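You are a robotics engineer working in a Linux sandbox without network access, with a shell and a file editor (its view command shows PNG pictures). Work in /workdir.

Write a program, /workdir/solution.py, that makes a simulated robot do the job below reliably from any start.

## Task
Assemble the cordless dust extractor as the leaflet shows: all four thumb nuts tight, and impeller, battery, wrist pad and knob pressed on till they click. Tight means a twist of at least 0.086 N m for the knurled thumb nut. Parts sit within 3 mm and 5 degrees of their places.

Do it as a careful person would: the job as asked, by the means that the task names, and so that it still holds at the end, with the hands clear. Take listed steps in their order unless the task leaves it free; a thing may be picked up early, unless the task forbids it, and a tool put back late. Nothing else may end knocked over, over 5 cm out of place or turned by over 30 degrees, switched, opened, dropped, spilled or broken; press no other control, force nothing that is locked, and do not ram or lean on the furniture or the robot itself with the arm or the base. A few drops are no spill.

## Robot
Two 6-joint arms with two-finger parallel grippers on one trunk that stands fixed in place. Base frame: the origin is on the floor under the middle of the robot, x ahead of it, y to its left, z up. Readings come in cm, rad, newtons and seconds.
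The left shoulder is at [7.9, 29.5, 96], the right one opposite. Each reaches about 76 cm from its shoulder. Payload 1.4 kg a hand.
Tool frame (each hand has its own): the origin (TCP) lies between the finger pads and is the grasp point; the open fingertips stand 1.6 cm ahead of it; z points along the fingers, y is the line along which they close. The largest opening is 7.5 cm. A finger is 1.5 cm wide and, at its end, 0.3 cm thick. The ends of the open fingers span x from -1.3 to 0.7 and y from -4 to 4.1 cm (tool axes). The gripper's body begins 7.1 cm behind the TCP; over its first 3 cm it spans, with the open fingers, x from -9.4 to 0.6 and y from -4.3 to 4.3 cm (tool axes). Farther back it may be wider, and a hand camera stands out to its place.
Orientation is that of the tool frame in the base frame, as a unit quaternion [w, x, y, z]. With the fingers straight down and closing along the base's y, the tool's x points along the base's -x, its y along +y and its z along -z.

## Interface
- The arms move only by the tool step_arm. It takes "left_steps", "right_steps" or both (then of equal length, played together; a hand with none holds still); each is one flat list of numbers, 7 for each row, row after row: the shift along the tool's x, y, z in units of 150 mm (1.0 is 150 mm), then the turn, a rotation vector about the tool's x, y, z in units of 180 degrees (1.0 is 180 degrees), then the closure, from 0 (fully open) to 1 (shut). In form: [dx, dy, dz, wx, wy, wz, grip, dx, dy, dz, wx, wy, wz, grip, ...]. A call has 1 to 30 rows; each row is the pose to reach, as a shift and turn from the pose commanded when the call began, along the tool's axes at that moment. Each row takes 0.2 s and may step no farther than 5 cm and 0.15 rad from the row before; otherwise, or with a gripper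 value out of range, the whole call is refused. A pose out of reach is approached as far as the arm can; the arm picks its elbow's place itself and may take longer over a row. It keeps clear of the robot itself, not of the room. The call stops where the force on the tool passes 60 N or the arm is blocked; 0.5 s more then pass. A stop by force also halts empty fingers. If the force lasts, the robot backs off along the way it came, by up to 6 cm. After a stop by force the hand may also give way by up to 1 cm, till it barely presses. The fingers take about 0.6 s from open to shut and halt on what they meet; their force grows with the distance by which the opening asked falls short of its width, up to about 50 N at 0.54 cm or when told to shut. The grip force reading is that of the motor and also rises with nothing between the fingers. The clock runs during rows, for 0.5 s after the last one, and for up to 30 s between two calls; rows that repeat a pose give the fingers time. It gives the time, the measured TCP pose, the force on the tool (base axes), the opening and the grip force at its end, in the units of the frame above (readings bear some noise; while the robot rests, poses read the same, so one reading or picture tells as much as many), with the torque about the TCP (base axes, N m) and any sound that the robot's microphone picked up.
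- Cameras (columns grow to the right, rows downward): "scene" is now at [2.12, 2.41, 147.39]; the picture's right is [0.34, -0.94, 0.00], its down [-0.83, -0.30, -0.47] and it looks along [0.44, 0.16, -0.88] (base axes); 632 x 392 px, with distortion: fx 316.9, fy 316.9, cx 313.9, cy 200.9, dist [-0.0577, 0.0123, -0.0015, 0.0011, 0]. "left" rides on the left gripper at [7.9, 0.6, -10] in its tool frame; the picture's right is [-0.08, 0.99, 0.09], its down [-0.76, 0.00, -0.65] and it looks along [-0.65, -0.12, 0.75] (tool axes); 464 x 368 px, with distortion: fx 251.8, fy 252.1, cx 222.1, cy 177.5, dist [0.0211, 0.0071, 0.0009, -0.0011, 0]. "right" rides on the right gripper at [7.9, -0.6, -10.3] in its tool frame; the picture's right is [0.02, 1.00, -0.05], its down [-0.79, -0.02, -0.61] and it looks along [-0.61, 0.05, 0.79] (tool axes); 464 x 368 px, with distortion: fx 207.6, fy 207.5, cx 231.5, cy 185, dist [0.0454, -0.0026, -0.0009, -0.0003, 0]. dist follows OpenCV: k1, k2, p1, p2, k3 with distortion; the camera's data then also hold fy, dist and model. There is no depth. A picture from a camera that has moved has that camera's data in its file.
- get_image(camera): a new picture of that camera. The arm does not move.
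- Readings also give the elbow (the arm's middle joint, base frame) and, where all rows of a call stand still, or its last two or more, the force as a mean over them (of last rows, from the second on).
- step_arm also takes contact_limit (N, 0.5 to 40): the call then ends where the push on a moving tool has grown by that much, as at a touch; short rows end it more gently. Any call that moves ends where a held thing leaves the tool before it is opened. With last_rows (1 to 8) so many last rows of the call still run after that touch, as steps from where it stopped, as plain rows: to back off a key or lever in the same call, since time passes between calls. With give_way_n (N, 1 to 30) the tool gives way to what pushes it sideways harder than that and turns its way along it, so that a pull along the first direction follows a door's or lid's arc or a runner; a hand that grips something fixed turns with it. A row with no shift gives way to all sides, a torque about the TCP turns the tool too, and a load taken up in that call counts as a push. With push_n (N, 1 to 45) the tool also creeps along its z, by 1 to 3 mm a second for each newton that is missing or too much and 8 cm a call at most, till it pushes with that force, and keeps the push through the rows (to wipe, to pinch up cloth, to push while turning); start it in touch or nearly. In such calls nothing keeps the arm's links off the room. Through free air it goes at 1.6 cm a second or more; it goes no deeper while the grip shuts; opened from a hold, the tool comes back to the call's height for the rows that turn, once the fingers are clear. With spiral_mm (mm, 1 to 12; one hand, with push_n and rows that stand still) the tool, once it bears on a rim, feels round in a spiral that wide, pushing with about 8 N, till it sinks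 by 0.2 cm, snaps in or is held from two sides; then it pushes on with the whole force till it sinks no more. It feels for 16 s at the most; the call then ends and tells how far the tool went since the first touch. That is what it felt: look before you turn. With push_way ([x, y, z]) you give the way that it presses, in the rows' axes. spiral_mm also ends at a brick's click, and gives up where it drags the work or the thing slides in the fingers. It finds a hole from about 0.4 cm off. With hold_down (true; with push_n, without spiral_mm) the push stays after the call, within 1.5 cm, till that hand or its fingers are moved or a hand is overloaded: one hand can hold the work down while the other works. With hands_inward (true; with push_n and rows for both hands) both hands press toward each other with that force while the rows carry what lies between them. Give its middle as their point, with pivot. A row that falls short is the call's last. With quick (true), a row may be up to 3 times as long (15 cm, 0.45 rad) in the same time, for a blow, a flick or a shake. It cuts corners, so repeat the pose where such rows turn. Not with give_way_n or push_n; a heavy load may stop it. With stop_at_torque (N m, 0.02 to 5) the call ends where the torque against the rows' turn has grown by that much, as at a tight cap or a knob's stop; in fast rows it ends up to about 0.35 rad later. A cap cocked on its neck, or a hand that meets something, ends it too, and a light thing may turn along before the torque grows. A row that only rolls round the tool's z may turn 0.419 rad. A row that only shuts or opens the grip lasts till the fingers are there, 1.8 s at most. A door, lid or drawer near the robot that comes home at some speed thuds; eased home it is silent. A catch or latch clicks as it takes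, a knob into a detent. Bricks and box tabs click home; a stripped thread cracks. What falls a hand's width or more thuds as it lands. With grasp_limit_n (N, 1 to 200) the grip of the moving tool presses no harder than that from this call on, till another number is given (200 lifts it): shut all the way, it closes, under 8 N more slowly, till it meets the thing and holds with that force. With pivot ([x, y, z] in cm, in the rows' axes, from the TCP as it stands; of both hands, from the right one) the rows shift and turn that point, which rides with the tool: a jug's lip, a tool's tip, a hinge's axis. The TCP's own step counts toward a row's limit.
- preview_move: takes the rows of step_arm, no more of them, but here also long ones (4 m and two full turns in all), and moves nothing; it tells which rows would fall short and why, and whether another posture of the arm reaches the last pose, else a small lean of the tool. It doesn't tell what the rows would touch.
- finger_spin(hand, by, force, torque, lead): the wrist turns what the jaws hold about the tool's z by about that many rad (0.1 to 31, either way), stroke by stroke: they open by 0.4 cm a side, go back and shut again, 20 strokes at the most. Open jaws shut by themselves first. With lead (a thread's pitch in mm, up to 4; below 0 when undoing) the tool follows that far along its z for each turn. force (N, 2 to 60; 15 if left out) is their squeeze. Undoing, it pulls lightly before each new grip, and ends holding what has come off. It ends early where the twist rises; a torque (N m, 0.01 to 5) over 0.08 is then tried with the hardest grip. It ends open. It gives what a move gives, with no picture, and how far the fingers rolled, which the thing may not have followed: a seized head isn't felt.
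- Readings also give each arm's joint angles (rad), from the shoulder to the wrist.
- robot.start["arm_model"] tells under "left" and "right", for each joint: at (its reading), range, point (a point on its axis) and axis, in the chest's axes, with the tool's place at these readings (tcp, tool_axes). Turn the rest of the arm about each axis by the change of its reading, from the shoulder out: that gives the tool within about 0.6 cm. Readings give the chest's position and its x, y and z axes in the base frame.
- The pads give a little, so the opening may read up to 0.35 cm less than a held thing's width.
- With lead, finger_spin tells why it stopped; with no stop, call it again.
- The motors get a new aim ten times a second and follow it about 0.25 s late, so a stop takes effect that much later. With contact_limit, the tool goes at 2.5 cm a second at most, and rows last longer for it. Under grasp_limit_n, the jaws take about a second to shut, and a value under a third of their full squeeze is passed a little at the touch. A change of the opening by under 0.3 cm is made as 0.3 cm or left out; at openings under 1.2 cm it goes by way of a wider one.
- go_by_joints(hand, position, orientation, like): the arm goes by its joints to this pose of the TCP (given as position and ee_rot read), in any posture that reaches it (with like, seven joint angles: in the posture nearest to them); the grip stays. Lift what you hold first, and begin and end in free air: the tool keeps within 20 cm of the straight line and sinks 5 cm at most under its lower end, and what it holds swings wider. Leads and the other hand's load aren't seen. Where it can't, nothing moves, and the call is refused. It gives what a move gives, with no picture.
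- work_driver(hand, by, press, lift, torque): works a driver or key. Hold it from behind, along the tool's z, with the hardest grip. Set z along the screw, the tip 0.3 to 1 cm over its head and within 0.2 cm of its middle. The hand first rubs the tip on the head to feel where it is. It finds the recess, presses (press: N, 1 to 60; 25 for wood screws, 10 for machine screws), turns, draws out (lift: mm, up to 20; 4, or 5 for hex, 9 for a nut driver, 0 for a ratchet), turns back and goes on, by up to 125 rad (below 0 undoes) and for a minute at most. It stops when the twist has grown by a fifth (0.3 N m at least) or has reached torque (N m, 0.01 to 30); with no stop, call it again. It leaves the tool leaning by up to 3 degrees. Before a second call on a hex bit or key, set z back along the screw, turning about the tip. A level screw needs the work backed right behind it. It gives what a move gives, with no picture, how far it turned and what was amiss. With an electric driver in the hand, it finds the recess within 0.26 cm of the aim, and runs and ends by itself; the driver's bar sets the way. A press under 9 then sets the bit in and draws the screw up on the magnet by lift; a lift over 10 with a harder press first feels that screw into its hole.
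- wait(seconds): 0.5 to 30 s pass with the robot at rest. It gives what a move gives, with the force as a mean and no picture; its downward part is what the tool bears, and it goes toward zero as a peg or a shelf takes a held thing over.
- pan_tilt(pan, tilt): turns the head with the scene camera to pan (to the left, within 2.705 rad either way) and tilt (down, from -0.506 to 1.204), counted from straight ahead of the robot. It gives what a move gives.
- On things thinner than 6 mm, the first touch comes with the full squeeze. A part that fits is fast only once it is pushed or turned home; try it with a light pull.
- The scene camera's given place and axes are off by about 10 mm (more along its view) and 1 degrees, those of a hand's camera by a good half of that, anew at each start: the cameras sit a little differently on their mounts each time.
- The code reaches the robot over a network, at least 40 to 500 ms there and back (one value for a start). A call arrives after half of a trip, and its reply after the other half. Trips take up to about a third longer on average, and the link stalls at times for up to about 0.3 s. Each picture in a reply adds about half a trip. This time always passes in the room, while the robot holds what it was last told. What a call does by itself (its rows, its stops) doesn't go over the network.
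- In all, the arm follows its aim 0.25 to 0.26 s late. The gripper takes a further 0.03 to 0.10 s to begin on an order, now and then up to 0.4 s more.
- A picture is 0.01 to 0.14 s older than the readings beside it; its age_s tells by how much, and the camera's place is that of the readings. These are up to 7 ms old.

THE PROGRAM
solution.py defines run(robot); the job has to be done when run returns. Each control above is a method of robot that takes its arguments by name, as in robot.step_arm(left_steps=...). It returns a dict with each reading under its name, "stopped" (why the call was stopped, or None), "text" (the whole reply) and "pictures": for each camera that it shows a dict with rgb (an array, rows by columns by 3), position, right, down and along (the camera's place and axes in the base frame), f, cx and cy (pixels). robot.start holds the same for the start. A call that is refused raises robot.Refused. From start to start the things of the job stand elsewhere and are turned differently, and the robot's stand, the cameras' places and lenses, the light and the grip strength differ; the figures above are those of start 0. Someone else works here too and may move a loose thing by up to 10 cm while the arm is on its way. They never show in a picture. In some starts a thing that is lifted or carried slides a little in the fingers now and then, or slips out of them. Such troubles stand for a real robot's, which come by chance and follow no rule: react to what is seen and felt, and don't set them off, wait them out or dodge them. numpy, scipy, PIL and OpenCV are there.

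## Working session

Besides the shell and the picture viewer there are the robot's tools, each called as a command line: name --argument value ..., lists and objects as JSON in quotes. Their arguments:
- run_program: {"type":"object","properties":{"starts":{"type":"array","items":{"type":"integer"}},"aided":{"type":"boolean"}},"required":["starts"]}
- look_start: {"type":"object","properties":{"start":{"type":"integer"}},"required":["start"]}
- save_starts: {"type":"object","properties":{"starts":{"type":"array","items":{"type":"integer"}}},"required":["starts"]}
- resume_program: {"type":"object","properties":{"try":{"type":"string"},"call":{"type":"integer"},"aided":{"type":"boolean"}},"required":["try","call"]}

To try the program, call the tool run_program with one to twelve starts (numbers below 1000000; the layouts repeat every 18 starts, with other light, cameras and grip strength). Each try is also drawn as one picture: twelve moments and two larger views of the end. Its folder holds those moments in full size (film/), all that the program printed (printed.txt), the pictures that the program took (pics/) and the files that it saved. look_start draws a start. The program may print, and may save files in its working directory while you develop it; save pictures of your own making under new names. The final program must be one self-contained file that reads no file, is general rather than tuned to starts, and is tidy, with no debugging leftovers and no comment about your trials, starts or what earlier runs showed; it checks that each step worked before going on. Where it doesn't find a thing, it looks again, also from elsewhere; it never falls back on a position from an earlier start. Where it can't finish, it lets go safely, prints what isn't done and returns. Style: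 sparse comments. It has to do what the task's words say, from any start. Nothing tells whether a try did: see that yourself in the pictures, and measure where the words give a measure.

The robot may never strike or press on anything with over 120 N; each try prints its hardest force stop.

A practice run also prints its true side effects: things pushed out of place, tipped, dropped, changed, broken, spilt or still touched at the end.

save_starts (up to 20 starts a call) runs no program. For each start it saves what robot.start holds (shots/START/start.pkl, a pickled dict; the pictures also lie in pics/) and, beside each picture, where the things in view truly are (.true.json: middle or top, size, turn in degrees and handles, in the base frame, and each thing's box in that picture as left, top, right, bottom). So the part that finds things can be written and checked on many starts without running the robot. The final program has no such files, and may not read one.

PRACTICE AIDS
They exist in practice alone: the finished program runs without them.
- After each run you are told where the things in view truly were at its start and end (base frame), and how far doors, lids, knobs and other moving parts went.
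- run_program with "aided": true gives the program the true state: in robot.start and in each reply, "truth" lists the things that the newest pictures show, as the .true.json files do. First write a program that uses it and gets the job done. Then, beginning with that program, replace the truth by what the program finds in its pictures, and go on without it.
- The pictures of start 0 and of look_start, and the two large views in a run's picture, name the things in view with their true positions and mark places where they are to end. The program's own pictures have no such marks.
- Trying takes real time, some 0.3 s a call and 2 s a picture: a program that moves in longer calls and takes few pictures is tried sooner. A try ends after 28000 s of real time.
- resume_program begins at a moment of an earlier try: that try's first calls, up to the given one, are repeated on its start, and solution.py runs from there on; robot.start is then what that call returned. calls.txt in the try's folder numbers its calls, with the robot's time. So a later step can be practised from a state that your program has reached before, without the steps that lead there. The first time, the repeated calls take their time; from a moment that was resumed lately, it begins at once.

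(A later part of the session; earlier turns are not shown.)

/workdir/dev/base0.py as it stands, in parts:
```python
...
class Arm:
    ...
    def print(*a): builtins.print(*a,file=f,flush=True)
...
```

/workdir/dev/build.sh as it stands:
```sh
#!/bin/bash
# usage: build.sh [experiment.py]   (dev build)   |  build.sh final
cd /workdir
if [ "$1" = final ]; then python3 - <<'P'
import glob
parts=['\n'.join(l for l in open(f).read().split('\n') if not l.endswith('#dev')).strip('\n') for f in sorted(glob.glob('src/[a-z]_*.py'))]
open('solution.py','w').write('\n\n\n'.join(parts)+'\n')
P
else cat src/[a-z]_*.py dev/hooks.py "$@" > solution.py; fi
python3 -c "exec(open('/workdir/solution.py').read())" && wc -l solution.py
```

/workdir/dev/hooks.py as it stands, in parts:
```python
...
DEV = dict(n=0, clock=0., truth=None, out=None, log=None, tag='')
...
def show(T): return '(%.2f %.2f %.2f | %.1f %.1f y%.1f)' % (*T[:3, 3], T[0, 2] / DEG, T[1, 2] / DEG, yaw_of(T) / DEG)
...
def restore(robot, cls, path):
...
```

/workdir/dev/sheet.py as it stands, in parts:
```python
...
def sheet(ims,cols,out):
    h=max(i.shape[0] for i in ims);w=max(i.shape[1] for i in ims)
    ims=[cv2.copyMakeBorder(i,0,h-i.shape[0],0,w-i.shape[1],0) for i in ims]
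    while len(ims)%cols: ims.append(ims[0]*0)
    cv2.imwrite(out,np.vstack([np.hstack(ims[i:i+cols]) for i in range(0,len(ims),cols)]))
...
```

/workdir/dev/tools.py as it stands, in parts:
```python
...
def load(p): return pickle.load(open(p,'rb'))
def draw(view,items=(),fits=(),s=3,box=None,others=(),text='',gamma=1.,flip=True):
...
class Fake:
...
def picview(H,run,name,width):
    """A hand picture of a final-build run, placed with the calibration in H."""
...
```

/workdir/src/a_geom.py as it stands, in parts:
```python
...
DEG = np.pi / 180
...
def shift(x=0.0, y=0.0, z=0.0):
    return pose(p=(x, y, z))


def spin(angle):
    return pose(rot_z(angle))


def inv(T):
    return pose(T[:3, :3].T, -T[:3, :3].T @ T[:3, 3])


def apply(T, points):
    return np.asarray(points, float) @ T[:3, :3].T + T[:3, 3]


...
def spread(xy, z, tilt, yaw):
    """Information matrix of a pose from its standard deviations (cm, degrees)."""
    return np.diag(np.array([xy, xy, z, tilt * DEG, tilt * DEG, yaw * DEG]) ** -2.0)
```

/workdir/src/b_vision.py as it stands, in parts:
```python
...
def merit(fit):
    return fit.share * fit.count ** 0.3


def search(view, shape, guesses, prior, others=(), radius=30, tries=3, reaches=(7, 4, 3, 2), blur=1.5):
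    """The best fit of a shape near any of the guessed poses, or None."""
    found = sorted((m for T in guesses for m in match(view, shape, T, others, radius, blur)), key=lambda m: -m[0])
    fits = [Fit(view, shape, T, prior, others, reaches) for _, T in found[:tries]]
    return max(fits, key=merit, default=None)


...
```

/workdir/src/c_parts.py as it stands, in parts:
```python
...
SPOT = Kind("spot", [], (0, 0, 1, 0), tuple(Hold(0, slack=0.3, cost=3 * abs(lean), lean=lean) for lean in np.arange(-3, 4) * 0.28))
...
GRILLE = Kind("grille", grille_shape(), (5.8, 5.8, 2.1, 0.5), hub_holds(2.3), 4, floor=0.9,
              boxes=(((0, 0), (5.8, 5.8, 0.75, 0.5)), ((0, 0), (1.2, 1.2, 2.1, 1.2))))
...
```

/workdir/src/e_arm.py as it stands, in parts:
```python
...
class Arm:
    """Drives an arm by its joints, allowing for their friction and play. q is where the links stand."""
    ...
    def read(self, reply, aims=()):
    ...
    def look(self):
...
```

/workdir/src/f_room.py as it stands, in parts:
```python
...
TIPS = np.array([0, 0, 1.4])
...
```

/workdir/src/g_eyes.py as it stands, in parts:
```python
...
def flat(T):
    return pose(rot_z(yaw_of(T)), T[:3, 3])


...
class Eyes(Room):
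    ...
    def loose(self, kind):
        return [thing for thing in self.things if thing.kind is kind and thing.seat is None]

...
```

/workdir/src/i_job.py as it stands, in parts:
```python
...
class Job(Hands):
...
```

run_program --starts '[164,146,128]' --aided true

```text
start 164: the program ran to its end; ended at 135 s after 59 calls; force stops 0; side effects: none; picture: runs/041_start164/film.png
truly, at the start (base frame, cm): extractor chassis middle [52.1, 1.0, 78.3], turned -45.0 degrees; rubber damper middle [33.6, 23.8, 75.8], turned -62.0 degrees; rubber damper middle [34.7, 20.4, 75.8], turned -115.0 degrees; rubber damper middle [37.4, 10.2, 75.8], turned -63.0 degrees; rubber damper middle [31.5, 6.5, 74.9], turned 127.0 degrees; fan frame middle [52.3, 21.2, 76.6], turned 6.0 degrees; extractor hood middle [41.8, 34.1, 79.5], turned 33.0 degrees; pleated filter middle [68.0, -5.0, 76.4], turned 152.0 degrees; top grille middle [79.3, -16.4, 76.4], turned 32.0 degrees; fan impeller middle [45.2, 11.6, 76.9], turned 77.0 degrees; knurled thumb nut middle [66.4, -30.1, 76.0], turned -147.0 degrees; knurled thumb nut middle [71.1, -30.5, 76.0], turned 43.0 degrees; knurled thumb nut middle [53.2, -22.5, 75.1], turned 62.0 degrees; knurled thumb nut middle [60.9, -30.6, 75.1], turned -90.0 degrees; battery pack middle [25.2, 11.7, 75.9], turned 166.0 degrees; wrist pad middle [63.2, -19.1, 77.1], turned -5.0 degrees
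truly, at the end (base frame, cm): extractor chassis middle [52.1, 1.0, 78.3], turned -45.0 degrees; rubber damper middle [33.6, 23.8, 75.8], turned -62.0 degrees; rubber damper middle [34.7, 20.4, 75.8], turned -115.0 degrees; rubber damper middle [37.4, 10.2, 75.8], turned -63.0 degrees; rubber damper middle [31.5, 6.5, 74.9], turned 127.0 degrees; fan frame middle [52.3, 21.2, 76.6], turned 6.0 degrees; extractor hood middle [41.8, 34.1, 79.5], turned 33.0 degrees; pleated filter middle [68.0, -5.0, 76.4], turned 152.0 degrees; top grille middle [77.5, -19.4, 76.4], turned 34.0 degrees; fan impeller middle [45.2, 11.6, 76.9], turned 77.0 degrees; knurled thumb nut middle [66.4, -30.1, 76.0], turned -147.0 degrees; knurled thumb nut middle [71.1, -30.5, 76.0], turned 43.0 degrees; knurled thumb nut middle [53.2, -22.5, 75.1], turned 62.0 degrees; knurled thumb nut middle [60.9, -30.6, 75.1], turned -90.0 degrees; battery pack middle [25.2, 11.7, 75.9], turned 166.0 degrees; wrist pad middle [63.2, -19.1, 77.1], turned -5.0 degrees
failed 15 the grille cannot be got at

start 146: the program ran to its end; ended at 140 s after 59 calls; force stops 0; side effects: none; picture: runs/041_start146/film.png
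truly, at the start (base frame, cm): extractor chassis middle [52.1, 1.0, 78.3], turned -45.0 degrees; rubber damper middle [33.6, 23.8, 75.8], turned -62.0 degrees; rubber damper middle [34.7, 20.4, 75.8], turned -115.0 degrees; rubber damper middle [37.4, 10.2, 75.8], turned -63.0 degrees; rubber damper middle [31.5, 6.5, 74.9], turned 127.0 degrees; fan frame middle [52.3, 21.2, 76.6], turned 6.0 degrees; extractor hood middle [41.8, 34.1, 79.5], turned 33.0 degrees; pleated filter middle [68.0, -5.0, 76.4], turned 152.0 degrees; top grille middle [79.3, -16.4, 76.4], turned 32.0 degrees; fan impeller middle [45.2, 11.6, 76.9], turned 77.0 degrees; knurled thumb nut middle [66.4, -30.1, 76.0], turned -147.0 degrees; knurled thumb nut middle [71.1, -30.5, 76.0], turned 43.0 degrees; knurled thumb nut middle [53.2, -22.5, 75.1], turned 62.0 degrees; knurled thumb nut middle [60.9, -30.6, 75.1], turned -90.0 degrees; battery pack middle [25.3, 11.8, 75.9], turned 166.0 degrees; wrist pad middle [63.2, -19.1, 77.1], turned -5.0 degrees
truly, at the end (base frame, cm): extractor chassis middle [52.1, 1.0, 78.3], turned -45.0 degrees; rubber damper middle [33.6, 23.8, 75.8], turned -62.0 degrees; rubber damper middle [34.7, 20.4, 75.8], turned -115.0 degrees; rubber damper middle [37.4, 10.2, 75.8], turned -63.0 degrees; rubber damper middle [31.5, 6.5, 74.9], turned 127.0 degrees; fan frame middle [52.3, 21.2, 76.6], turned 6.0 degrees; extractor hood middle [41.8, 34.1, 79.5], turned 33.0 degrees; pleated filter middle [68.0, -5.0, 76.4], turned 152.0 degrees; top grille middle [76.7, -17.4, 76.4], turned 31.0 degrees; fan impeller middle [45.2, 11.6, 76.9], turned 77.0 degrees; knurled thumb nut middle [66.4, -30.1, 76.0], turned -147.0 degrees; knurled thumb nut middle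 [71.1, -30.5, 76.0], turned 43.0 degrees; knurled thumb nut middle [53.2, -22.5, 75.1], turned 62.0 degrees; knurled thumb nut middle [60.9, -30.6, 75.1], turned -90.0 degrees; battery pack middle [25.3, 11.8, 75.9], turned 166.0 degrees; wrist pad middle [63.2, -19.1, 77.1], turned -5.0 degrees
failed 15 the grille cannot be got at

start 128: the program ran to its end; ended at 136 s after 61 calls; force stops 0; side effects: none; picture: runs/041_start128/film.png
truly, at the start (base frame, cm): extractor chassis middle [52.1, 1.0, 78.3], turned -45.0 degrees; rubber damper middle [33.6, 23.8, 75.8], turned -62.0 degrees; rubber damper middle [34.7, 20.4, 75.8], turned -115.0 degrees; rubber damper middle [37.4, 10.2, 75.8], turned -63.0 degrees; rubber damper middle [31.5, 6.5, 74.9], turned 127.0 degrees; fan frame middle [52.3, 21.2, 76.6], turned 6.0 degrees; extractor hood middle [41.8, 34.1, 79.5], turned 33.0 degrees; pleated filter middle [68.0, -5.0, 76.4], turned 152.0 degrees; top grille middle [79.3, -16.4, 76.4], turned 32.0 degrees; fan impeller middle [45.2, 11.6, 76.9], turned 77.0 degrees; knurled thumb nut middle [66.4, -30.1, 76.0], turned -147.0 degrees; knurled thumb nut middle [71.1, -30.5, 76.0], turned 43.0 degrees; knurled thumb nut middle [53.2, -22.5, 75.1], turned 62.0 degrees; knurled thumb nut middle [60.9, -30.6, 75.1], turned -90.0 degrees; battery pack middle [25.4, 11.9, 75.9], turned 164.0 degrees; wrist pad middle [63.2, -19.1, 77.1], turned -5.0 degrees
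truly, at the end (base frame, cm): extractor chassis middle [52.1, 1.0, 78.3], turned -45.0 degrees; rubber damper middle [33.6, 23.8, 75.8], turned -62.0 degrees; rubber damper middle [34.7, 20.4, 75.8], turned -115.0 degrees; rubber damper middle [37.4, 10.2, 75.8], turned -63.0 degrees; rubber damper middle [31.5, 6.5, 74.9], turned 127.0 degrees; fan frame middle [52.3, 21.2, 76.6], turned 6.0 degrees; extractor hood middle [41.8, 34.1, 79.5], turned 33.0 degrees; pleated filter middle [68.0, -5.0, 76.4], turned 152.0 degrees; top grille middle [77.0, -17.6, 76.4], turned 29.0 degrees; fan impeller middle [45.2, 11.6, 76.9], turned 77.0 degrees; knurled thumb nut middle [66.4, -30.1, 76.0], turned -147.0 degrees; knurled thumb nut middle [71.1, -30.5, 76.0], turned 43.0 degrees; knurled thumb nut middle [53.2, -22.5, 75.1], turned 62.0 degrees; knurled thumb nut middle [60.9, -30.6, 75.1], turned -90.0 degrees; battery pack middle [25.4, 11.9, 75.9], turned 164.0 degrees; wrist pad middle [63.2, -19.1, 77.1], turned -5.0 degrees
failed 15 the grille cannot be got at
```

```bash
cd /workdir && for s in 164 146 128; do echo == $s; grep -A12 "STEP 15" runs/041_start$s/out.txt | cut -c1-330; grep -E "RAKE|rak" runs/041_start$s/out.txt | cut -c1-200; done; sed -n 185,200p src/c_parts.py; grep -n "def grille_shape" -A14 src/c_parts.py
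```

```text
== 164
  78.6 STEP 15 grille real 87
  78.6 RAKE [-4.4  -1.47] [-2.   -3.46] -0.84 15.4
  78.6 travel left (25.91 47.94 97.65 | 4.7 3.2 y34.4) short 0.0 ends 5.17 13.4
  98.3 travel right (75.79 -19.27 79.91 | 32.7 35.1 y-15.9) short 0.0 ends 13.23 1.78
 103.9   loose 19 grille (0.95, 333, '[-4.0 -3.1 2.2 mm | -0.4 -0.1 -0.8]')
 103.9     rest 1.13 [-0.3 -1.7 0.8 mm | 0.3 -0.4 -0.0]
 107.6   raking [1.2 0.5 2.5 mm | 0.1 -0.4 -0.2] [ 0.05  1.34  0.84  0.06  0.95 -1.64]
 111.5   raked [-19.2 -34.5 1.6 mm | 0.2 -0.9 0.4] [{'name': 'top grille', 'centre': [77.6, -19.3, 76.4], 'size': [11.6, 11.6, 2.1], 'yaw': 34.0, 'tilt': 0, 'foot_top_z': [75.3, 77.4]}]
 113.4 travel right (25.91 -47.94 97.65 | 4.7 -3.2 y-34.4) short 0.0 ends 1.89 13.15
 118.9   board 0.89 [-0.6 -0.5 1.5 mm | 0.0 0.0 -0.0]
 118.9   stock chassis 0.99 576 [0.1 -0.0 -0.1 mm | 0.3 -0.1 -0.0]
 118.9   stock impeller 0.96 153 [0.0 -0.0 0.1 mm | 0.0 -0.1 0.2]
 118.9   stock fan frame 0.92 315 [0.0 -0.0 0.0 mm | 0.0 0.0 -0.0]
  78.6 RAKE [-4.4  -1.47] [-2.   -3.46] -0.84 15.4
 107.6   raking [1.2 0.5 2.5 mm | 0.1 -0.4 -0.2] [ 0.05  1.34  0.84  0.06  0.95 -1.64]
 111.5   raked [-19.2 -34.5 1.6 mm | 0.2 -0.9 0.4] [{'name': 'top grille', 'centre': [77.6, -19.3, 76.4], 'size': [11.6, 11.6, 2.1], 'yaw': 34.0, 'tilt': 0, 'foot_top_z': [75.3, 77.4]}]
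== 146
  84.3 STEP 15 grille real 91
  84.3 RAKE [-4.4  -1.47] [-2.74 -1.22] 0.84 14.2
  84.3 travel left (25.91 47.94 97.65 | 4.7 3.2 y34.4) short 0.0 ends 4.75 13.82
 103.4 travel right (74.62 -19.77 79.21 | 44.0 12.3 y84.9) short 0.0 ends 14.24 1.78
 108.2   loose 19 grille (0.93, 320, '[-2.3 1.1 3.1 mm | 0.0 0.2 0.2]')
 108.2     rest 1.92 [-3.0 -0.6 0.4 mm | -1.6 -0.3 -0.6]
 112.0   raking [2.4 0.1 2.9 mm | 0.0 -0.9 0.1] [0.04 1.4  0.7  0.08 1.4  0.95]
 115.2   raked [-25.6 -11.6 1.8 mm | 0.6 -1.0 0.4] [{'name': 'top grille', 'centre': [76.7, -17.4, 76.4], 'size': [11.6, 11.6, 2.1], 'yaw': 31.0, 'tilt': 0, 'foot_top_z': [75.3, 77.4]}]
 117.5 travel right (25.91 -47.94 97.65 | 4.7 -3.2 y-34.4) short 0.0 ends 1.63 14.28
 122.2   board 0.94 [-0.1 0.0 -0.0 mm | 0.0 0.0 -0.0]
 122.2   stock chassis 0.99 579 [0.1 -0.0 -0.2 mm | 0.2 -0.1 -0.0]
 122.2   stock impeller 0.98 153 [0.0 0.0 0.1 mm | 0.0 -0.0 0.1]
 122.2   stock fan frame 0.93 317 [0.1 0.0 -0.1 mm | 0.0 0.0 -0.0]
  84.3 RAKE [-4.4  -1.47] [-2.74 -1.22] 0.84 14.2
 112.0   raking [2.4 0.1 2.9 mm | 0.0 -0.9 0.1] [0.04 1.4  0.7  0.08 1.4  0.95]
 115.2   raked [-25.6 -11.6 1.8 mm | 0.6 -1.0 0.4] [{'name': 'top grille', 'centre': [76.7, -17.4, 76.4], 'size': [11.6, 11.6, 2.1], 'yaw': 31.0, 'tilt': 0, 'foot_top_z': [75.3, 77.4]}]
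== 128
  82.8 STEP 15 grille real 89
  82.8 RAKE [-4.4  -1.47] [-2.74 -1.22] 0.84 14.4
  82.8 travel left (25.91 47.94 97.65 | 4.7 3.2 y34.4) short 0.0 ends 4.3 12.1
 100.9 travel right (74.93 -20.38 81.91 | 43.9 12.2 y84.5) short 0.0 ends 12.09 1.78
 105.7   loose 20 grille (0.92, 274, '[-5.2 0.5 0.3 mm | 0.2 0.6 0.0]')
 105.7     rest 0.29 [-0.4 0.0 0.2 mm | -0.1 0.6 -0.0]
 109.7   raking [-0.9 1.5 1.7 mm | 0.5 -0.1 0.4] [0.04 1.37 0.75 0.08 1.36 0.97]
 113.1   raked [-27.5 -9.8 0.8 mm | 0.9 -0.6 0.7] [{'name': 'top grille', 'centre': [77.0, -17.6, 76.4], 'size': [11.6, 11.6, 2.1], 'yaw': 29.0, 'tilt': 0, 'foot_top_z': [75.3, 77.4]}]
 115.2 travel right (25.91 -47.94 97.65 | 4.7 -3.2 y-34.4) short 0.0 ends 1.44 12.1
 119.6   board 0.94 [-0.1 0.0 -0.0 mm | -0.0 0.0 -0.0]
 119.6   stock chassis 0.99 575 [0.2 -0.0 -0.3 mm | 0.0 0.1 -0.0]
 119.6   stock impeller 0.97 155 [0.1 -0.0 0.0 mm | 0.0 -0.0 0.4]
 119.6   stock fan frame 0.93 319 [0.0 0.0 -0.1 mm | -0.0 -0.0 0.0]
  82.8 RAKE [-4.4  -1.47] [-2.74 -1.22] 0.84 14.4
 109.7   raking [-0.9 1.5 1.7 mm | 0.5 -0.1 0.4] [0.04 1.37 0.75 0.08 1.36 0.97]
 113.1   raked [-27.5 -9.8 0.8 mm | 0.9 -0.6 0.7] [{'name': 'top grille', 'centre': [77.0, -17.6, 76.4], 'size': [11.6, 11.6, 2.1], 'yaw': 29.0, 'tilt': 0, 'foot_top_z': [75.3, 77.4]}]
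              (Hold(0.8, yaw=np.pi / 2), Hold(4.0, slack=1, cost=2),
               *(Hold(0.8, yaw=np.pi / 2, slack=1.1, cost=12 * abs(lean), lift=-0.1, lean=lean) for lean in (-0.35, -0.2, 0.2, 0.35))),
              2, floor=1.1, boxes=(((0, 0), (5.4, 5.4, 0.9, 0.3)), ((0, 0), (0.4, 2, 2.2, 0))))
GRILLE = Kind("grille", grille_shape(), (5.8, 5.8, 2.1, 0.5), hub_holds(2.3), 4, floor=0.9,
              boxes=(((0, 0), (5.8, 5.8, 0.75, 0.5)), ((0, 0), (1.2, 1.2, 2.1, 1.2))))
PEGS = [(-3.3, -17.5), *((-9.8, 12.8 + 4.57 * k) for k in range(4)), *((-9.4, -12.65 - 5.03 * k) for k in range(4))]
BOARD = Kind("board", [patch(14.36, 38.88, 0.9, "blue", step=0.5)], (14.5, 39, 0.9, 0), fold=2, boxes=(
    ((0, 0), (14.5, 39, 0.9, 0)), ((-1.3, 17), (1.3, 1.3, 1.3, 1.3)), *((at, (0.25, 0.25, 1.7, 0.25)) for at in PEGS)))
SHELF = Kind("robot's shelf", [block(16.4, 58, 0, 6.8, step=50)], (16.2, 58, 6.6, 0))


@dataclasses.dataclass(eq=False)
class Thing:
    """T is where it lies, as seen from eye. Held by hold, it has the pose grip in the tool; fitted, seat on the chassis."""
    kind: Kind
    T: np.ndarray
88:def grille_shape():
89-    def off_spokes(x, y, z):
90-        return np.minimum(abs(x), abs(y)) > 0.45
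91-    rings = ((5, "dark"), (4.63, "light"), (4.31, "dark"), (3.18, "light"), (2.86, "dark"))
92-    return [block(5.8, 5.8, 0.74, 0.75, "mirror", corner=0.5, step=0.3),
93-            drum(1.16, 0.75, 2.03, "dark", keep=lambda x, y, z: abs(z - 1.35) < 0.5, step=0.07),
94-            *(patch(half, half, 0.75, paint, keep=off_spokes, step=0.7) for half, paint in rings)]
95-
96-
97-@dataclasses.dataclass(frozen=True)
98-class Hold:
99-    """The fingers come down with slack to spare, their tips at (x, y) and facing yaw, and close across width.
100-    One that stays lift above the usual height is a makeshift, only good for moving a thing out of a corner."""
101-    width: float
102-    x: float = 0.0
```

```bash
cd /workdir && ls runs/039_start164/pics | grep png | awk -F_ '$1>1400' | tr '\n' ' '; dev/pics 039_start164 1425 1460 5; python3 - <<'E'
import json
for n in (1461,1470,1479,1488,1498,1507):
    j=json.load(open(f'/workdir/runs/039_start164/pics/{n}_right.json')); print(n,{k:j[k] for k in j if k in('position','along','right')})
E
```

```text
1404_right.png 1410_scene.png 1413_right.png 1415_right.png 1428_left.png 1432_left.png 1437_left.png 1439_left.png 1442_left.png 1448_left.png 1452_right.png 1458_scene.png 1461_right.png 1467_scene.png 1470_right.png 1476_scene.png 1479_right.png 1485_scene.png 1488_right.png 1494_scene.png 1495_scene.png 1498_right.png 1504_scene.png 1507_right.png 1513_scene.png 1516_right.png 1519_right.png 1524_right.png 1528_right.png 1532_right.png 1539_right.png 1541_right.png 1543_right.png 1461 {'position': [65.09, -27.28, 84.73], 'right': [-0.756, 0.2077, -0.6207], 'along': [0.4362, 0.8669, -0.2412]}
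1470 {'position': [65.44, -27.08, 84.88], 'right': [-0.7447, 0.2234, -0.6289], 'along': [0.4518, 0.8623, -0.2286]}
1479 {'position': [65.36, -26.95, 84.68], 'right': [-0.7468, 0.2293, -0.6243], 'along': [0.4576, 0.8584, -0.2322]}
1488 {'position': [65.34, -26.78, 84.66], 'right': [-0.7459, 0.2359, -0.6228], 'along': [0.4659, 0.853, -0.235]}
1498 {'position': [65.48, -26.61, 84.79], 'right': [-0.7381, 0.2527, -0.6256], 'along': [0.4846, 0.8437, -0.2309]}
1507 {'position': [56.5, -17.06, 82.0], 'right': [0.1093, 0.9756, 0.1904], 'along': [0.9935, -0.1009, -0.0535]}
```

View /workdir/v/a.png

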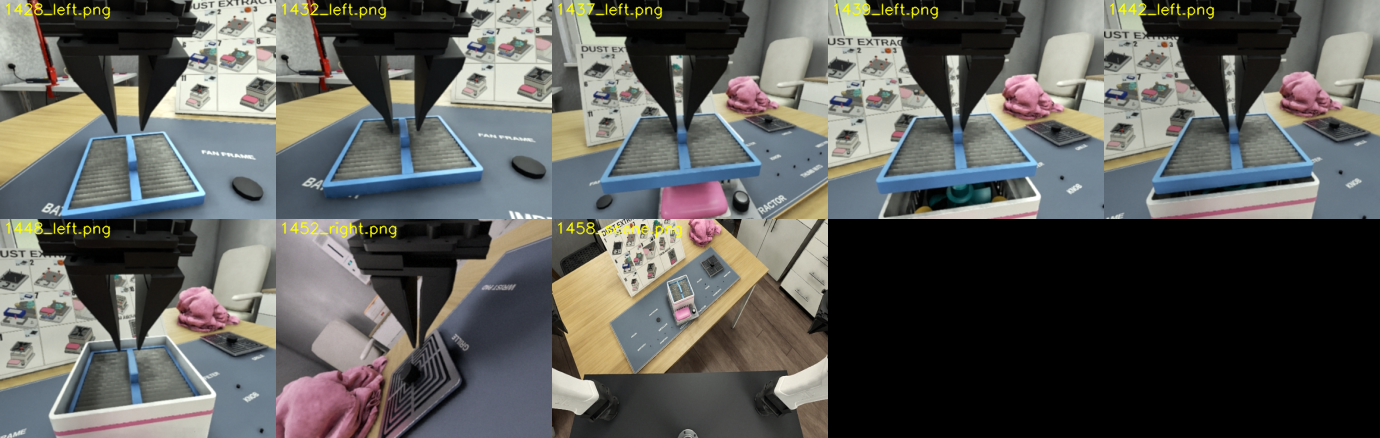

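```bash
cd /workdir && cat > dev/only.py <<'E'
LIMIT = 400
ONLY = [15]
def _fit(self, arm, step):
    raise SystemError("picked")
Job.fit = _fit
SPOT.holds = tuple(h for h in SPOT.holds if h.lean > 0)
_dip = Arm.dip
def _d(self, *a):
    _dip(self, *a)
    if DEV["tag"] == "rake": self.look()
Arm.dip = _d
E
dev/build.sh dev/full.py dev/only.py
```

```text
2544 solution.py
```

run_program --starts '[164,110]' --aided true

```text
start 164: the program ran to its end; ended at 127 s after 60 calls; force stops 0; side effects: none; picture: runs/042_start164/film.png
truly, at the start (base frame, cm): extractor chassis middle [52.1, 1.0, 78.3], turned -45.0 degrees; rubber damper middle [33.6, 23.8, 75.8], turned -62.0 degrees; rubber damper middle [34.7, 20.4, 75.8], turned -115.0 degrees; rubber damper middle [37.4, 10.2, 75.8], turned -63.0 degrees; rubber damper middle [31.5, 6.5, 74.9], turned 127.0 degrees; fan frame middle [52.3, 21.2, 76.6], turned 6.0 degrees; extractor hood middle [41.8, 34.1, 79.5], turned 33.0 degrees; pleated filter middle [68.0, -5.0, 76.4], turned 152.0 degrees; top grille middle [79.3, -16.4, 76.4], turned 32.0 degrees; fan impeller middle [45.2, 11.6, 76.9], turned 77.0 degrees; knurled thumb nut middle [66.4, -30.1, 76.0], turned -147.0 degrees; knurled thumb nut middle [71.1, -30.5, 76.0], turned 43.0 degrees; knurled thumb nut middle [53.2, -22.5, 75.1], turned 62.0 degrees; knurled thumb nut middle [60.9, -30.6, 75.1], turned -90.0 degrees; battery pack middle [25.2, 11.7, 75.9], turned 166.0 degrees; wrist pad middle [63.2, -19.1, 77.1], turned -5.0 degrees
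truly, at the end (base frame, cm): extractor chassis middle [52.1, 1.0, 78.3], turned -45.0 degrees; rubber damper middle [33.6, 23.8, 75.8], turned -62.0 degrees; rubber damper middle [34.7, 20.4, 75.8], turned -115.0 degrees; rubber damper middle [37.4, 10.2, 75.8], turned -63.0 degrees; rubber damper middle [31.5, 6.5, 74.9], turned 127.0 degrees; fan frame middle [52.3, 21.2, 76.6], turned 6.0 degrees; extractor hood middle [41.8, 34.1, 79.5], turned 33.0 degrees; pleated filter middle [68.0, -5.0, 76.4], turned 152.0 degrees; top grille middle [77.4, -19.7, 76.4], turned 33.0 degrees; fan impeller middle [45.2, 11.6, 76.9], turned 77.0 degrees; knurled thumb nut middle [66.4, -30.1, 76.0], turned -147.0 degrees; knurled thumb nut middle [71.1, -30.5, 76.0], turned 43.0 degrees; knurled thumb nut middle [53.2, -22.5, 75.1], turned 62.0 degrees; knurled thumb nut middle [60.9, -30.6, 75.1], turned -90.0 degrees; battery pack middle [25.1, 11.7, 75.9], turned 166.0 degrees; wrist pad middle [63.2, -19.1, 77.1], turned -5.0 degrees
failed 15 the grille cannot be got at

start 110: the program ran to its end; ended at 116 s after 60 calls; force stops 0; side effects: none; picture: runs/042_start110/film.png
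truly, at the start (base frame, cm): extractor chassis middle [52.1, 1.0, 78.3], turned -45.0 degrees; rubber damper middle [33.6, 23.8, 75.8], turned -62.0 degrees; rubber damper middle [34.7, 20.4, 75.8], turned -115.0 degrees; rubber damper middle [37.4, 10.2, 75.8], turned -63.0 degrees; rubber damper middle [31.5, 6.5, 74.9], turned 127.0 degrees; fan frame middle [52.3, 21.2, 76.6], turned 6.0 degrees; extractor hood middle [41.8, 34.1, 79.5], turned 33.0 degrees; pleated filter middle [68.0, -5.0, 76.4], turned 152.0 degrees; top grille middle [79.3, -16.4, 76.4], turned 32.0 degrees; fan impeller middle [45.2, 11.6, 76.9], turned 77.0 degrees; knurled thumb nut middle [66.4, -30.1, 76.0], turned -147.0 degrees; knurled thumb nut middle [71.1, -30.5, 76.0], turned 43.0 degrees; knurled thumb nut middle [53.2, -22.5, 75.1], turned 62.0 degrees; knurled thumb nut middle [60.9, -30.6, 75.1], turned -90.0 degrees; battery pack middle [25.2, 11.7, 75.9], turned 167.0 degrees; wrist pad middle [63.2, -19.1, 77.1], turned -5.0 degrees
truly, at the end (base frame, cm): extractor chassis middle [52.1, 1.0, 78.3], turned -45.0 degrees; rubber damper middle [33.6, 23.8, 75.8], turned -62.0 degrees; rubber damper middle [34.7, 20.4, 75.8], turned -115.0 degrees; rubber damper middle [37.4, 10.2, 75.8], turned -63.0 degrees; rubber damper middle [31.5, 6.5, 74.9], turned 127.0 degrees; fan frame middle [52.3, 21.2, 76.6], turned 6.0 degrees; extractor hood middle [41.8, 34.1, 79.5], turned 33.0 degrees; pleated filter middle [68.0, -5.0, 76.4], turned 152.0 degrees; top grille middle [77.1, -17.7, 76.4], turned 26.0 degrees; fan impeller middle [45.2, 11.6, 76.9], turned 77.0 degrees; knurled thumb nut middle [66.4, -30.1, 76.0], turned -147.0 degrees; knurled thumb nut middle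 [71.1, -30.5, 76.0], turned 43.0 degrees; knurled thumb nut middle [53.2, -22.5, 75.1], turned 62.0 degrees; knurled thumb nut middle [60.9, -30.6, 75.1], turned -90.0 degrees; battery pack middle [25.2, 11.7, 75.9], turned 167.0 degrees; wrist pad middle [63.2, -19.1, 77.1], turned -5.0 degrees
failed 15 the grille cannot be got at
```

```bash
cd /workdir && for s in 164 110; do echo == $s; grep -E "RAKE|rak" runs/042_start$s/out.txt | cut -c1-200; ls runs/042_start$s/pics | grep png | tail -5 | tr '\n' ' '; done; dev/pics 042_start164 45 62 3
```

```text
== 164
  79.0 RAKE [-4.4  -1.47] [-2.   -3.46] 0.84 15.3
 103.6   raking [1.4 -0.1 1.7 mm | 0.1 -0.7 0.0] [0.04 1.39 0.73 0.06 1.37 0.97]
 107.8   raked [-18.7 -37.0 0.4 mm | 0.3 -0.9 -0.1] [{'name': 'top grille', 'centre': [77.5, -19.7, 76.4], 'size': [11.6, 11.6, 2.1], 'yaw': 33.0, 'tilt': 0, 'foot_top_z': [75.3, 77.4]}]
071_scene.png 072_scene.png 073_scene.png 074_scene.png 075_scene.png == 110
  72.4 RAKE [-4.4  -1.47] [-2.74 -1.22] 0.84 15.7
  95.3   raking [-0.3 0.1 0.8 mm | 0.3 0.1 -0.1] [0.04 1.38 0.73 0.08 1.38 0.97]
  98.6   raked [-27.7 -11.7 -0.2 mm | 0.7 -0.0 0.6] [{'name': 'top grille', 'centre': [77.2, -17.7, 76.4], 'size': [11.6, 11.6, 2.1], 'yaw': 26.0, 'tilt': 0, 'foot_top_z': [75.3, 77.4]}]
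070_scene.png 071_scene.png 072_scene.png 073_scene.png 074_scene.png 
```

View /workdir/v/a.png

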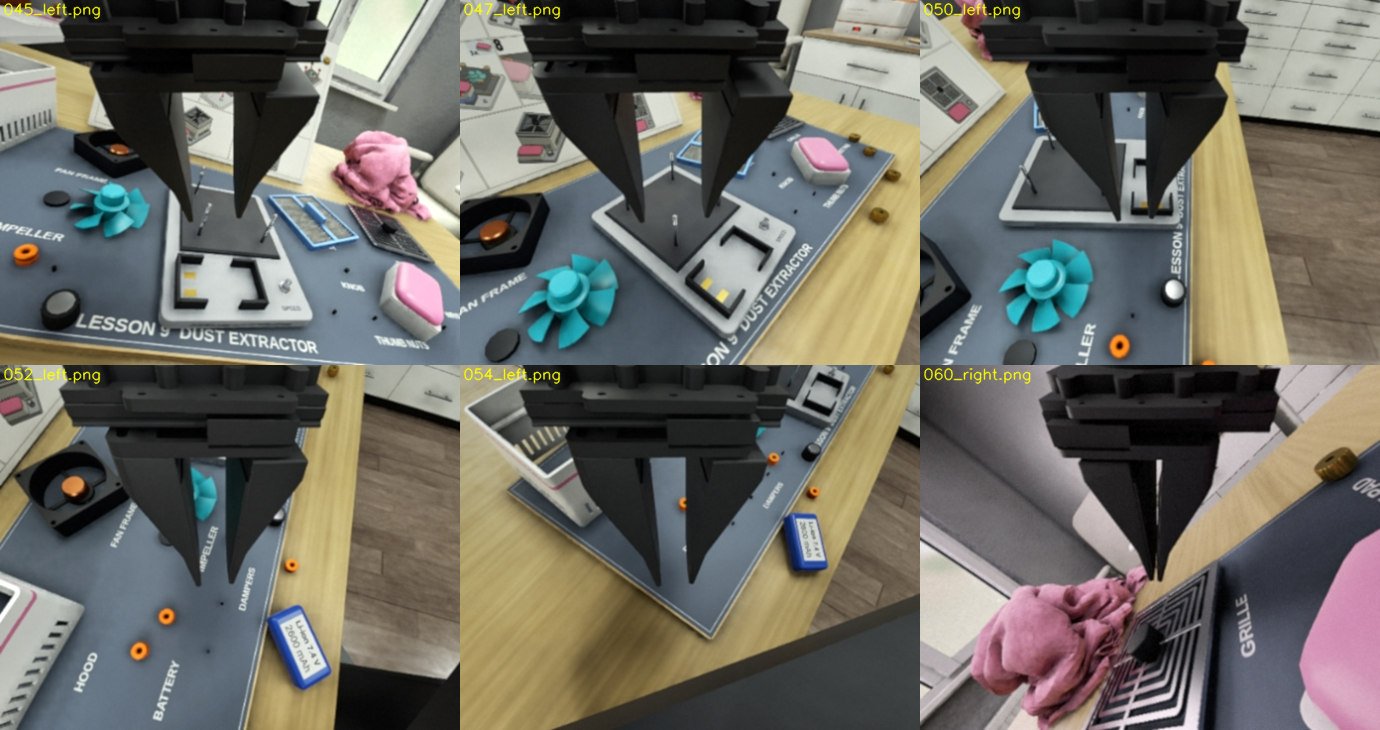

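```bash
cd /workdir && sed -n 1,80p dev/tools.py; grep -n "def restore" -A25 dev/hooks.py
```

```text
import glob,pickle,json,sys,os,time
for f in sorted(glob.glob('/workdir/src/[a-y]_*.py')): exec(compile(open(f).read(),f,'exec'))
exec(open('/workdir/dev/sheet.py').read())
np.set_printoptions(suppress=True,linewidth=200,precision=3)
def load(p): return pickle.load(open(p,'rb'))
def draw(view,items=(),fits=(),s=3,box=None,others=(),text='',gamma=1.,flip=True):
    H,W=view.rgb.shape[:2]
    x0,y0,x1,y1=box if box is not None else (0,0,W,H)
    M=np.array([[s,0,-s*x0+(s-1)/2],[0,s,-s*y0+(s-1)/2]],float)
    im=cv2.warpAffine(view.rgb[:,:,::-1],M,(int((x1-x0)*s),int((y1-y0)*s)),flags=cv2.INTER_CUBIC)
    im=(255*(np.clip(im,0,255)/255)**gamma).astype(np.uint8)
    def dot(p,c):
        q=(M@np.r_[p,1])*16
        if abs(q).max()<1e6: cv2.circle(im,(int(q[0]),int(q[1])),14,c,-1,cv2.LINE_AA,4)
    for k,(shape,T) in enumerate(items):
        p,n,_=outline(view,shape,T,others)
        for a in view.project(apply(T,p)): dot(a,[(0,255,255),(255,0,255),(255,255,0)][k%3])
    for f in fits:
        if not hasattr(f,'points'): continue
        for a,m,t in zip(view.project(apply(f.T,f.points)),f.miss,f.trust): dot(a,(0,255,0) if abs(m)<.9 and t>.2 else (0,0,255))
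    if flip: im=im[::-1,::-1].copy()
    cv2.putText(im,text,(3,14),0,.5,(0,0,0),3,cv2.LINE_AA);cv2.putText(im,text,(3,14),0,.5,(0,255,255),1,cv2.LINE_AA)
    return im
def around(view,P,r):
    c=view.project(P).round().astype(int); return (c[0]-r,c[1]-r,c[0]+r,c[1]+r)
def rectify(view,T,z,hx,hy,s=40,grid=True,gamma=1.):
    xs=np.arange(-hx,hx,1/s);ys=-np.arange(-hy,hy,1/s)
    X,Y=np.meshgrid(xs,ys);im=view.sample(view.project(apply(T,np.dstack([X,Y,X*0+z]))))
    im=(255*(np.clip(im[:,:,::-1],0,255)/255)**gamma).astype(np.uint8).copy()
    if grid:
        for x in range(-int(hx),int(hx)+1):
            for y in range(-int(hy),int(hy)+1): cv2.circle(im,(int(round((x+hx)*s)),int(round((hy-y)*s))),2 if x%5==0 and y%5==0 else 1,(0,0,255),-1)
    return im
def tpose(t): return pose(rot_z(t['yaw']*DEG),[*t['centre'][:2],t['foot_top_z'][0]])
def true_things(s):
    seen={}
    for f in glob.glob(f'/workdir/shots/{s}/pics/*.true.json'):
        for t in json.load(open(f))['things']: seen[(t['name'],tuple(t['centre']))]=t
    return list(seen.values())
def true_of(s,name): return [t for t in true_things(s) if name in t['name']]
from scipy.spatial import cKDTree
def tune(make,P,free,obs,prior,iters=4,reaches=(3,2),bias=True,verbose=True):
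    """obs: list of [view,T,others]; make(P)->shape"""
    P=dict(P)
    for it in range(iters):
        S=make(P);Sk=[make({**P,k:P[k]+.02}) for k in free];n=len(free)+1
        H=np.zeros((n,n));g=np.zeros(n);ss=[]
        for o in obs:
            v,T,oth=o[:3];f=Fit(v,S,T,prior,oth,reaches,mean=o[3] if len(o)>3 else None)
            if f.count<10: continue
            o[1]=T=f.T;at=v.project(apply(T,f.points));nn=f.normal;W=apply(T,f.points)
            sl=(((v.project(W+1e-3*np.eye(3)[:,None])-at)*nn).sum(2)/1e-3).T;J=np.c_[sl,np.cross(W-T[:3,3],sl)]
            w=f.trust/(1+(f.miss/(.35*reaches[-1]))**2)**2;D=[]
            for s in Sk:
                p2,n2,_=outline(v,s,T,oth);a2=v.project(apply(T,p2))
                d,i=cKDTree(np.c_[a2,n2*12]).query(np.c_[at,nn*12]);D.append(((a2[i]-at)*nn).sum(1));w=w*(d<3.5)*(abs(D[-1])<.8)*((nn*n2[i]).sum(1)>.999)
            D=np.array([x/.02 for x in D]+[np.ones(len(at))]).T
            A=J.T@(J*w[:,None])+prior*.3;B=J.T@(D*w[:,None]);C=D.T@(D*w[:,None])
            H+=C-B.T@np.linalg.solve(A,B);g+=D.T@(w*f.miss)-B.T@np.linalg.solve(A,J.T@(w*f.miss));ss.append((np.median(abs(f.miss)),f.share))
        H+=np.eye(n)*20;H[-1,-1]+=0 if bias else 1e9
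        d=np.linalg.solve(H+np.diag(np.diag(H))*1e-4,g);d[:-1]=np.clip(d[:-1],-.2,.2)
        for k,x in zip(free,d): P[k]+=x
        if verbose: print(it,np.mean(ss,0),'bias',d[-1].round(3),{k:round(float(P[k]),3) for k in free} if it==iters-1 else np.abs(d[:-1]).max().round(3))
    return P
def calset(run):
    L=load(f'/workdir/runs/{run}/log.pkl');out=[]
    for i in range(len(L)):
        if L[i][0] in('cal','finger'):
            h,qc,r=L[i-1][1];side=1 if h=='left' else -1
            out.append(dict(tag=L[i][0],h=h,side=side,qc=qc,q=read_joints(h,side,r),w=r[h+'_grip_width'],pic=L[i][1]['pictures'][h]))
    return out
def oldcal(s,h):
    a=load('/workdir/dev/cals.pkl')[s,h];c=Calibration(a[0],a[1]);c.x=a[2];c.cov=a[3];return c
exec(open('/workdir/dev/hooks.py').read())
def runlog(run):
    run=glob.glob(f'/workdir/runs/{run}')[0];out=[]
    with open(run+'/log.pk','rb') as f:
        while True:
            try: out.append(pickle.load(f))
            except Exception: return out
46:def restore(robot, cls, path):
47-    d = pickle.load(open('/workdir/runs/' + path + '.pkl', 'rb')); H = cls(Counted(robot, d['n'])); DEV['n'] = d['views']; vars(H).update(d['rest'])
48-    kinds = {k.name: k for k in globals().values() if isinstance(k, Kind)}
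49-    H.things = [Thing(kinds[n], v['T']) for n, v in d['things']]
50-    for t, (n, v) in zip(H.things, d['things']): vars(t).update(v)
51-    H.board = Thing(BOARD, d['board']); H.shelf.T = d.get('shelf', shift(*np.mean([a[1]['x'][:3] for a in d['arms']], 0) + 79 * UP)); H.chassis = [t for t in H.things if t.kind is CHASSIS][0]
52-    for a, (u, c, h) in zip(H.arms, d['arms']): vars(a).update(u); vars(a.cal).update(c); a.held = None if h is None else H.things[h]
53-    for a in H.arms:
54-        if 'cov' in vars(a.cal): del a.cal.cov; a.cal.x[:18] = a.cal.USUAL[:18]; a.cal.solve(8)
55-    H.active = {a.hand: a for a in H.arms}.get(d.get('active')); H.last_seen = {kinds[k]: v for k, v in d.get('last', {}).items()}; H.chassis.seat = np.eye(4)
56-    return H
```

```bash
cd /workdir && grep -n "def picview" -A14 dev/tools.py; cat > /tmp/t.py <<'E'
exec(open('/workdir/dev/tools.py').read())
H=restore(Fake(),Job,'042_start164/cp_s15')
g=H.loose(GRILLE)[0]; print(show(g.T))
ims=[]
for n in (1452,1461,1470,1479,1488,1498,1507,1516):
    v=picview(H,'039_start164',f'{n}_right',0.6)
    best=None
    for dx in (0,-3,-6):
      for dy in (0,-3):
        f=search(v,GRILLE.shape,[shift(dx,dy)@g.T@spin(t*DEG) for t in (-14,-7,0,7,14)],spread(1,0.4,4,6),[v.fingers],45,5)
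        if f and (best is None or merit(f)>merit(best)): best=f
    g.T=best.T
    tip=apply(v.tool,TIPS)
    print(n,best.share,show(g.T),'tip in grille',apply(inv(flat(g.T)),tip),'in board',apply(inv(H.board.T),g.T[:3,3]), v.q)
    ims.append(draw(v,fits=[best],s=1,text=str(n),flip=False))
sheet(ims,3,'/workdir/v/a.png')
E
python3 /tmp/t.py; grep -n "def sheet" dev/sheet.py
```

```text
110:def picview(H,run,name,width):
111-    """A hand picture of a final-build run, placed with the calibration in H."""
112-    d=json.load(open(f'/workdir/runs/{run}/pics/{name}.json')); d['rgb']=cv2.imread(f'/workdir/runs/{run}/pics/{name}.png')[:,:,::-1]
113-    v=View(d); v.n=name; v.tag=''
114-    if 'scene' in name: v.T=H.head; return v
115-    arm=H.arms['right' in name]; v.q=inverse(arm.side,v.given@inv(arm.cal.told_mount),-.1); v.width=width
116-    arm.q=arm.motor=arm.aim=v.q; arm.width=width
117-    return arm.place(v)
(79.79 -14.82 75.46 | -0.3 -0.1 y33.6)
1452 0.9849397590361446 (79.31 -14.82 75.63 | 0.0 0.3 y33.5) tip in grille [-4.3   1.09  3.65] in board [  7.36 -31.81   1.1 ] [0.16 1.2  0.99 0.05 1.7  1.37]
1461 0.6637426900584795 (73.84 -14.94 75.08 | 0.1 0.5 y33.4) tip in grille [-1.97  1.11  4.04] in board [  3.04 -28.46   0.55] [ 0.22  1.13  1.02  0.16  1.4  -1.08]
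1470 0.6580459770114943 (74.05 -14.86 75.04 | -0.0 0.2 y32.5) tip in grille [-1.63  0.94  4.4 ] in board [  3.25 -28.53   0.5 ] [ 0.22  1.14  0.99  0.16  1.41 -1.06]
1479 0.6608695652173913 (74.14 -14.87 75.06 | 0.0 0.4 y31.6) tip in grille [-1.7   1.03  4.13] in board [  3.32 -28.6    0.52] [ 0.23  1.15  0.98  0.17  1.42 -1.06]
1488 0.6932515337423313 (73.51 -16.17 75.61 | 0.0 0.3 y30.8) tip in grille [-0.4   1.84  3.52] in board [  2.01 -29.21   1.08] [ 0.23  1.16  0.96  0.18  1.43 -1.05]
1498 0.7837837837837838 (74.24 -15.84 75.56 | 1.8 1.2 y29.7) tip in grille [-0.87  1.75  3.76] in board [  2.78 -29.41   1.02] [ 0.23  1.18  0.93  0.19  1.45 -1.03]
1507 0.9538461538461539 (74.37 -15.79 75.59 | 0.1 0.3 y29.1) tip in grille [-3.98  1.19  3.59] in board [  2.92 -29.45   1.06] [0.18 1.13 0.95 0.28 1.67 0.45]
1516 0.6964769647696477 (68.65 -15.93 75.60 | 0.2 0.4 y30.3) tip in grille [0.09 0.29 3.74] in board [ -1.62 -25.96   1.06] [ 0.21  1.13  0.91  0.38  1.54 -0.11]
2:def sheet(ims,cols,out):
```

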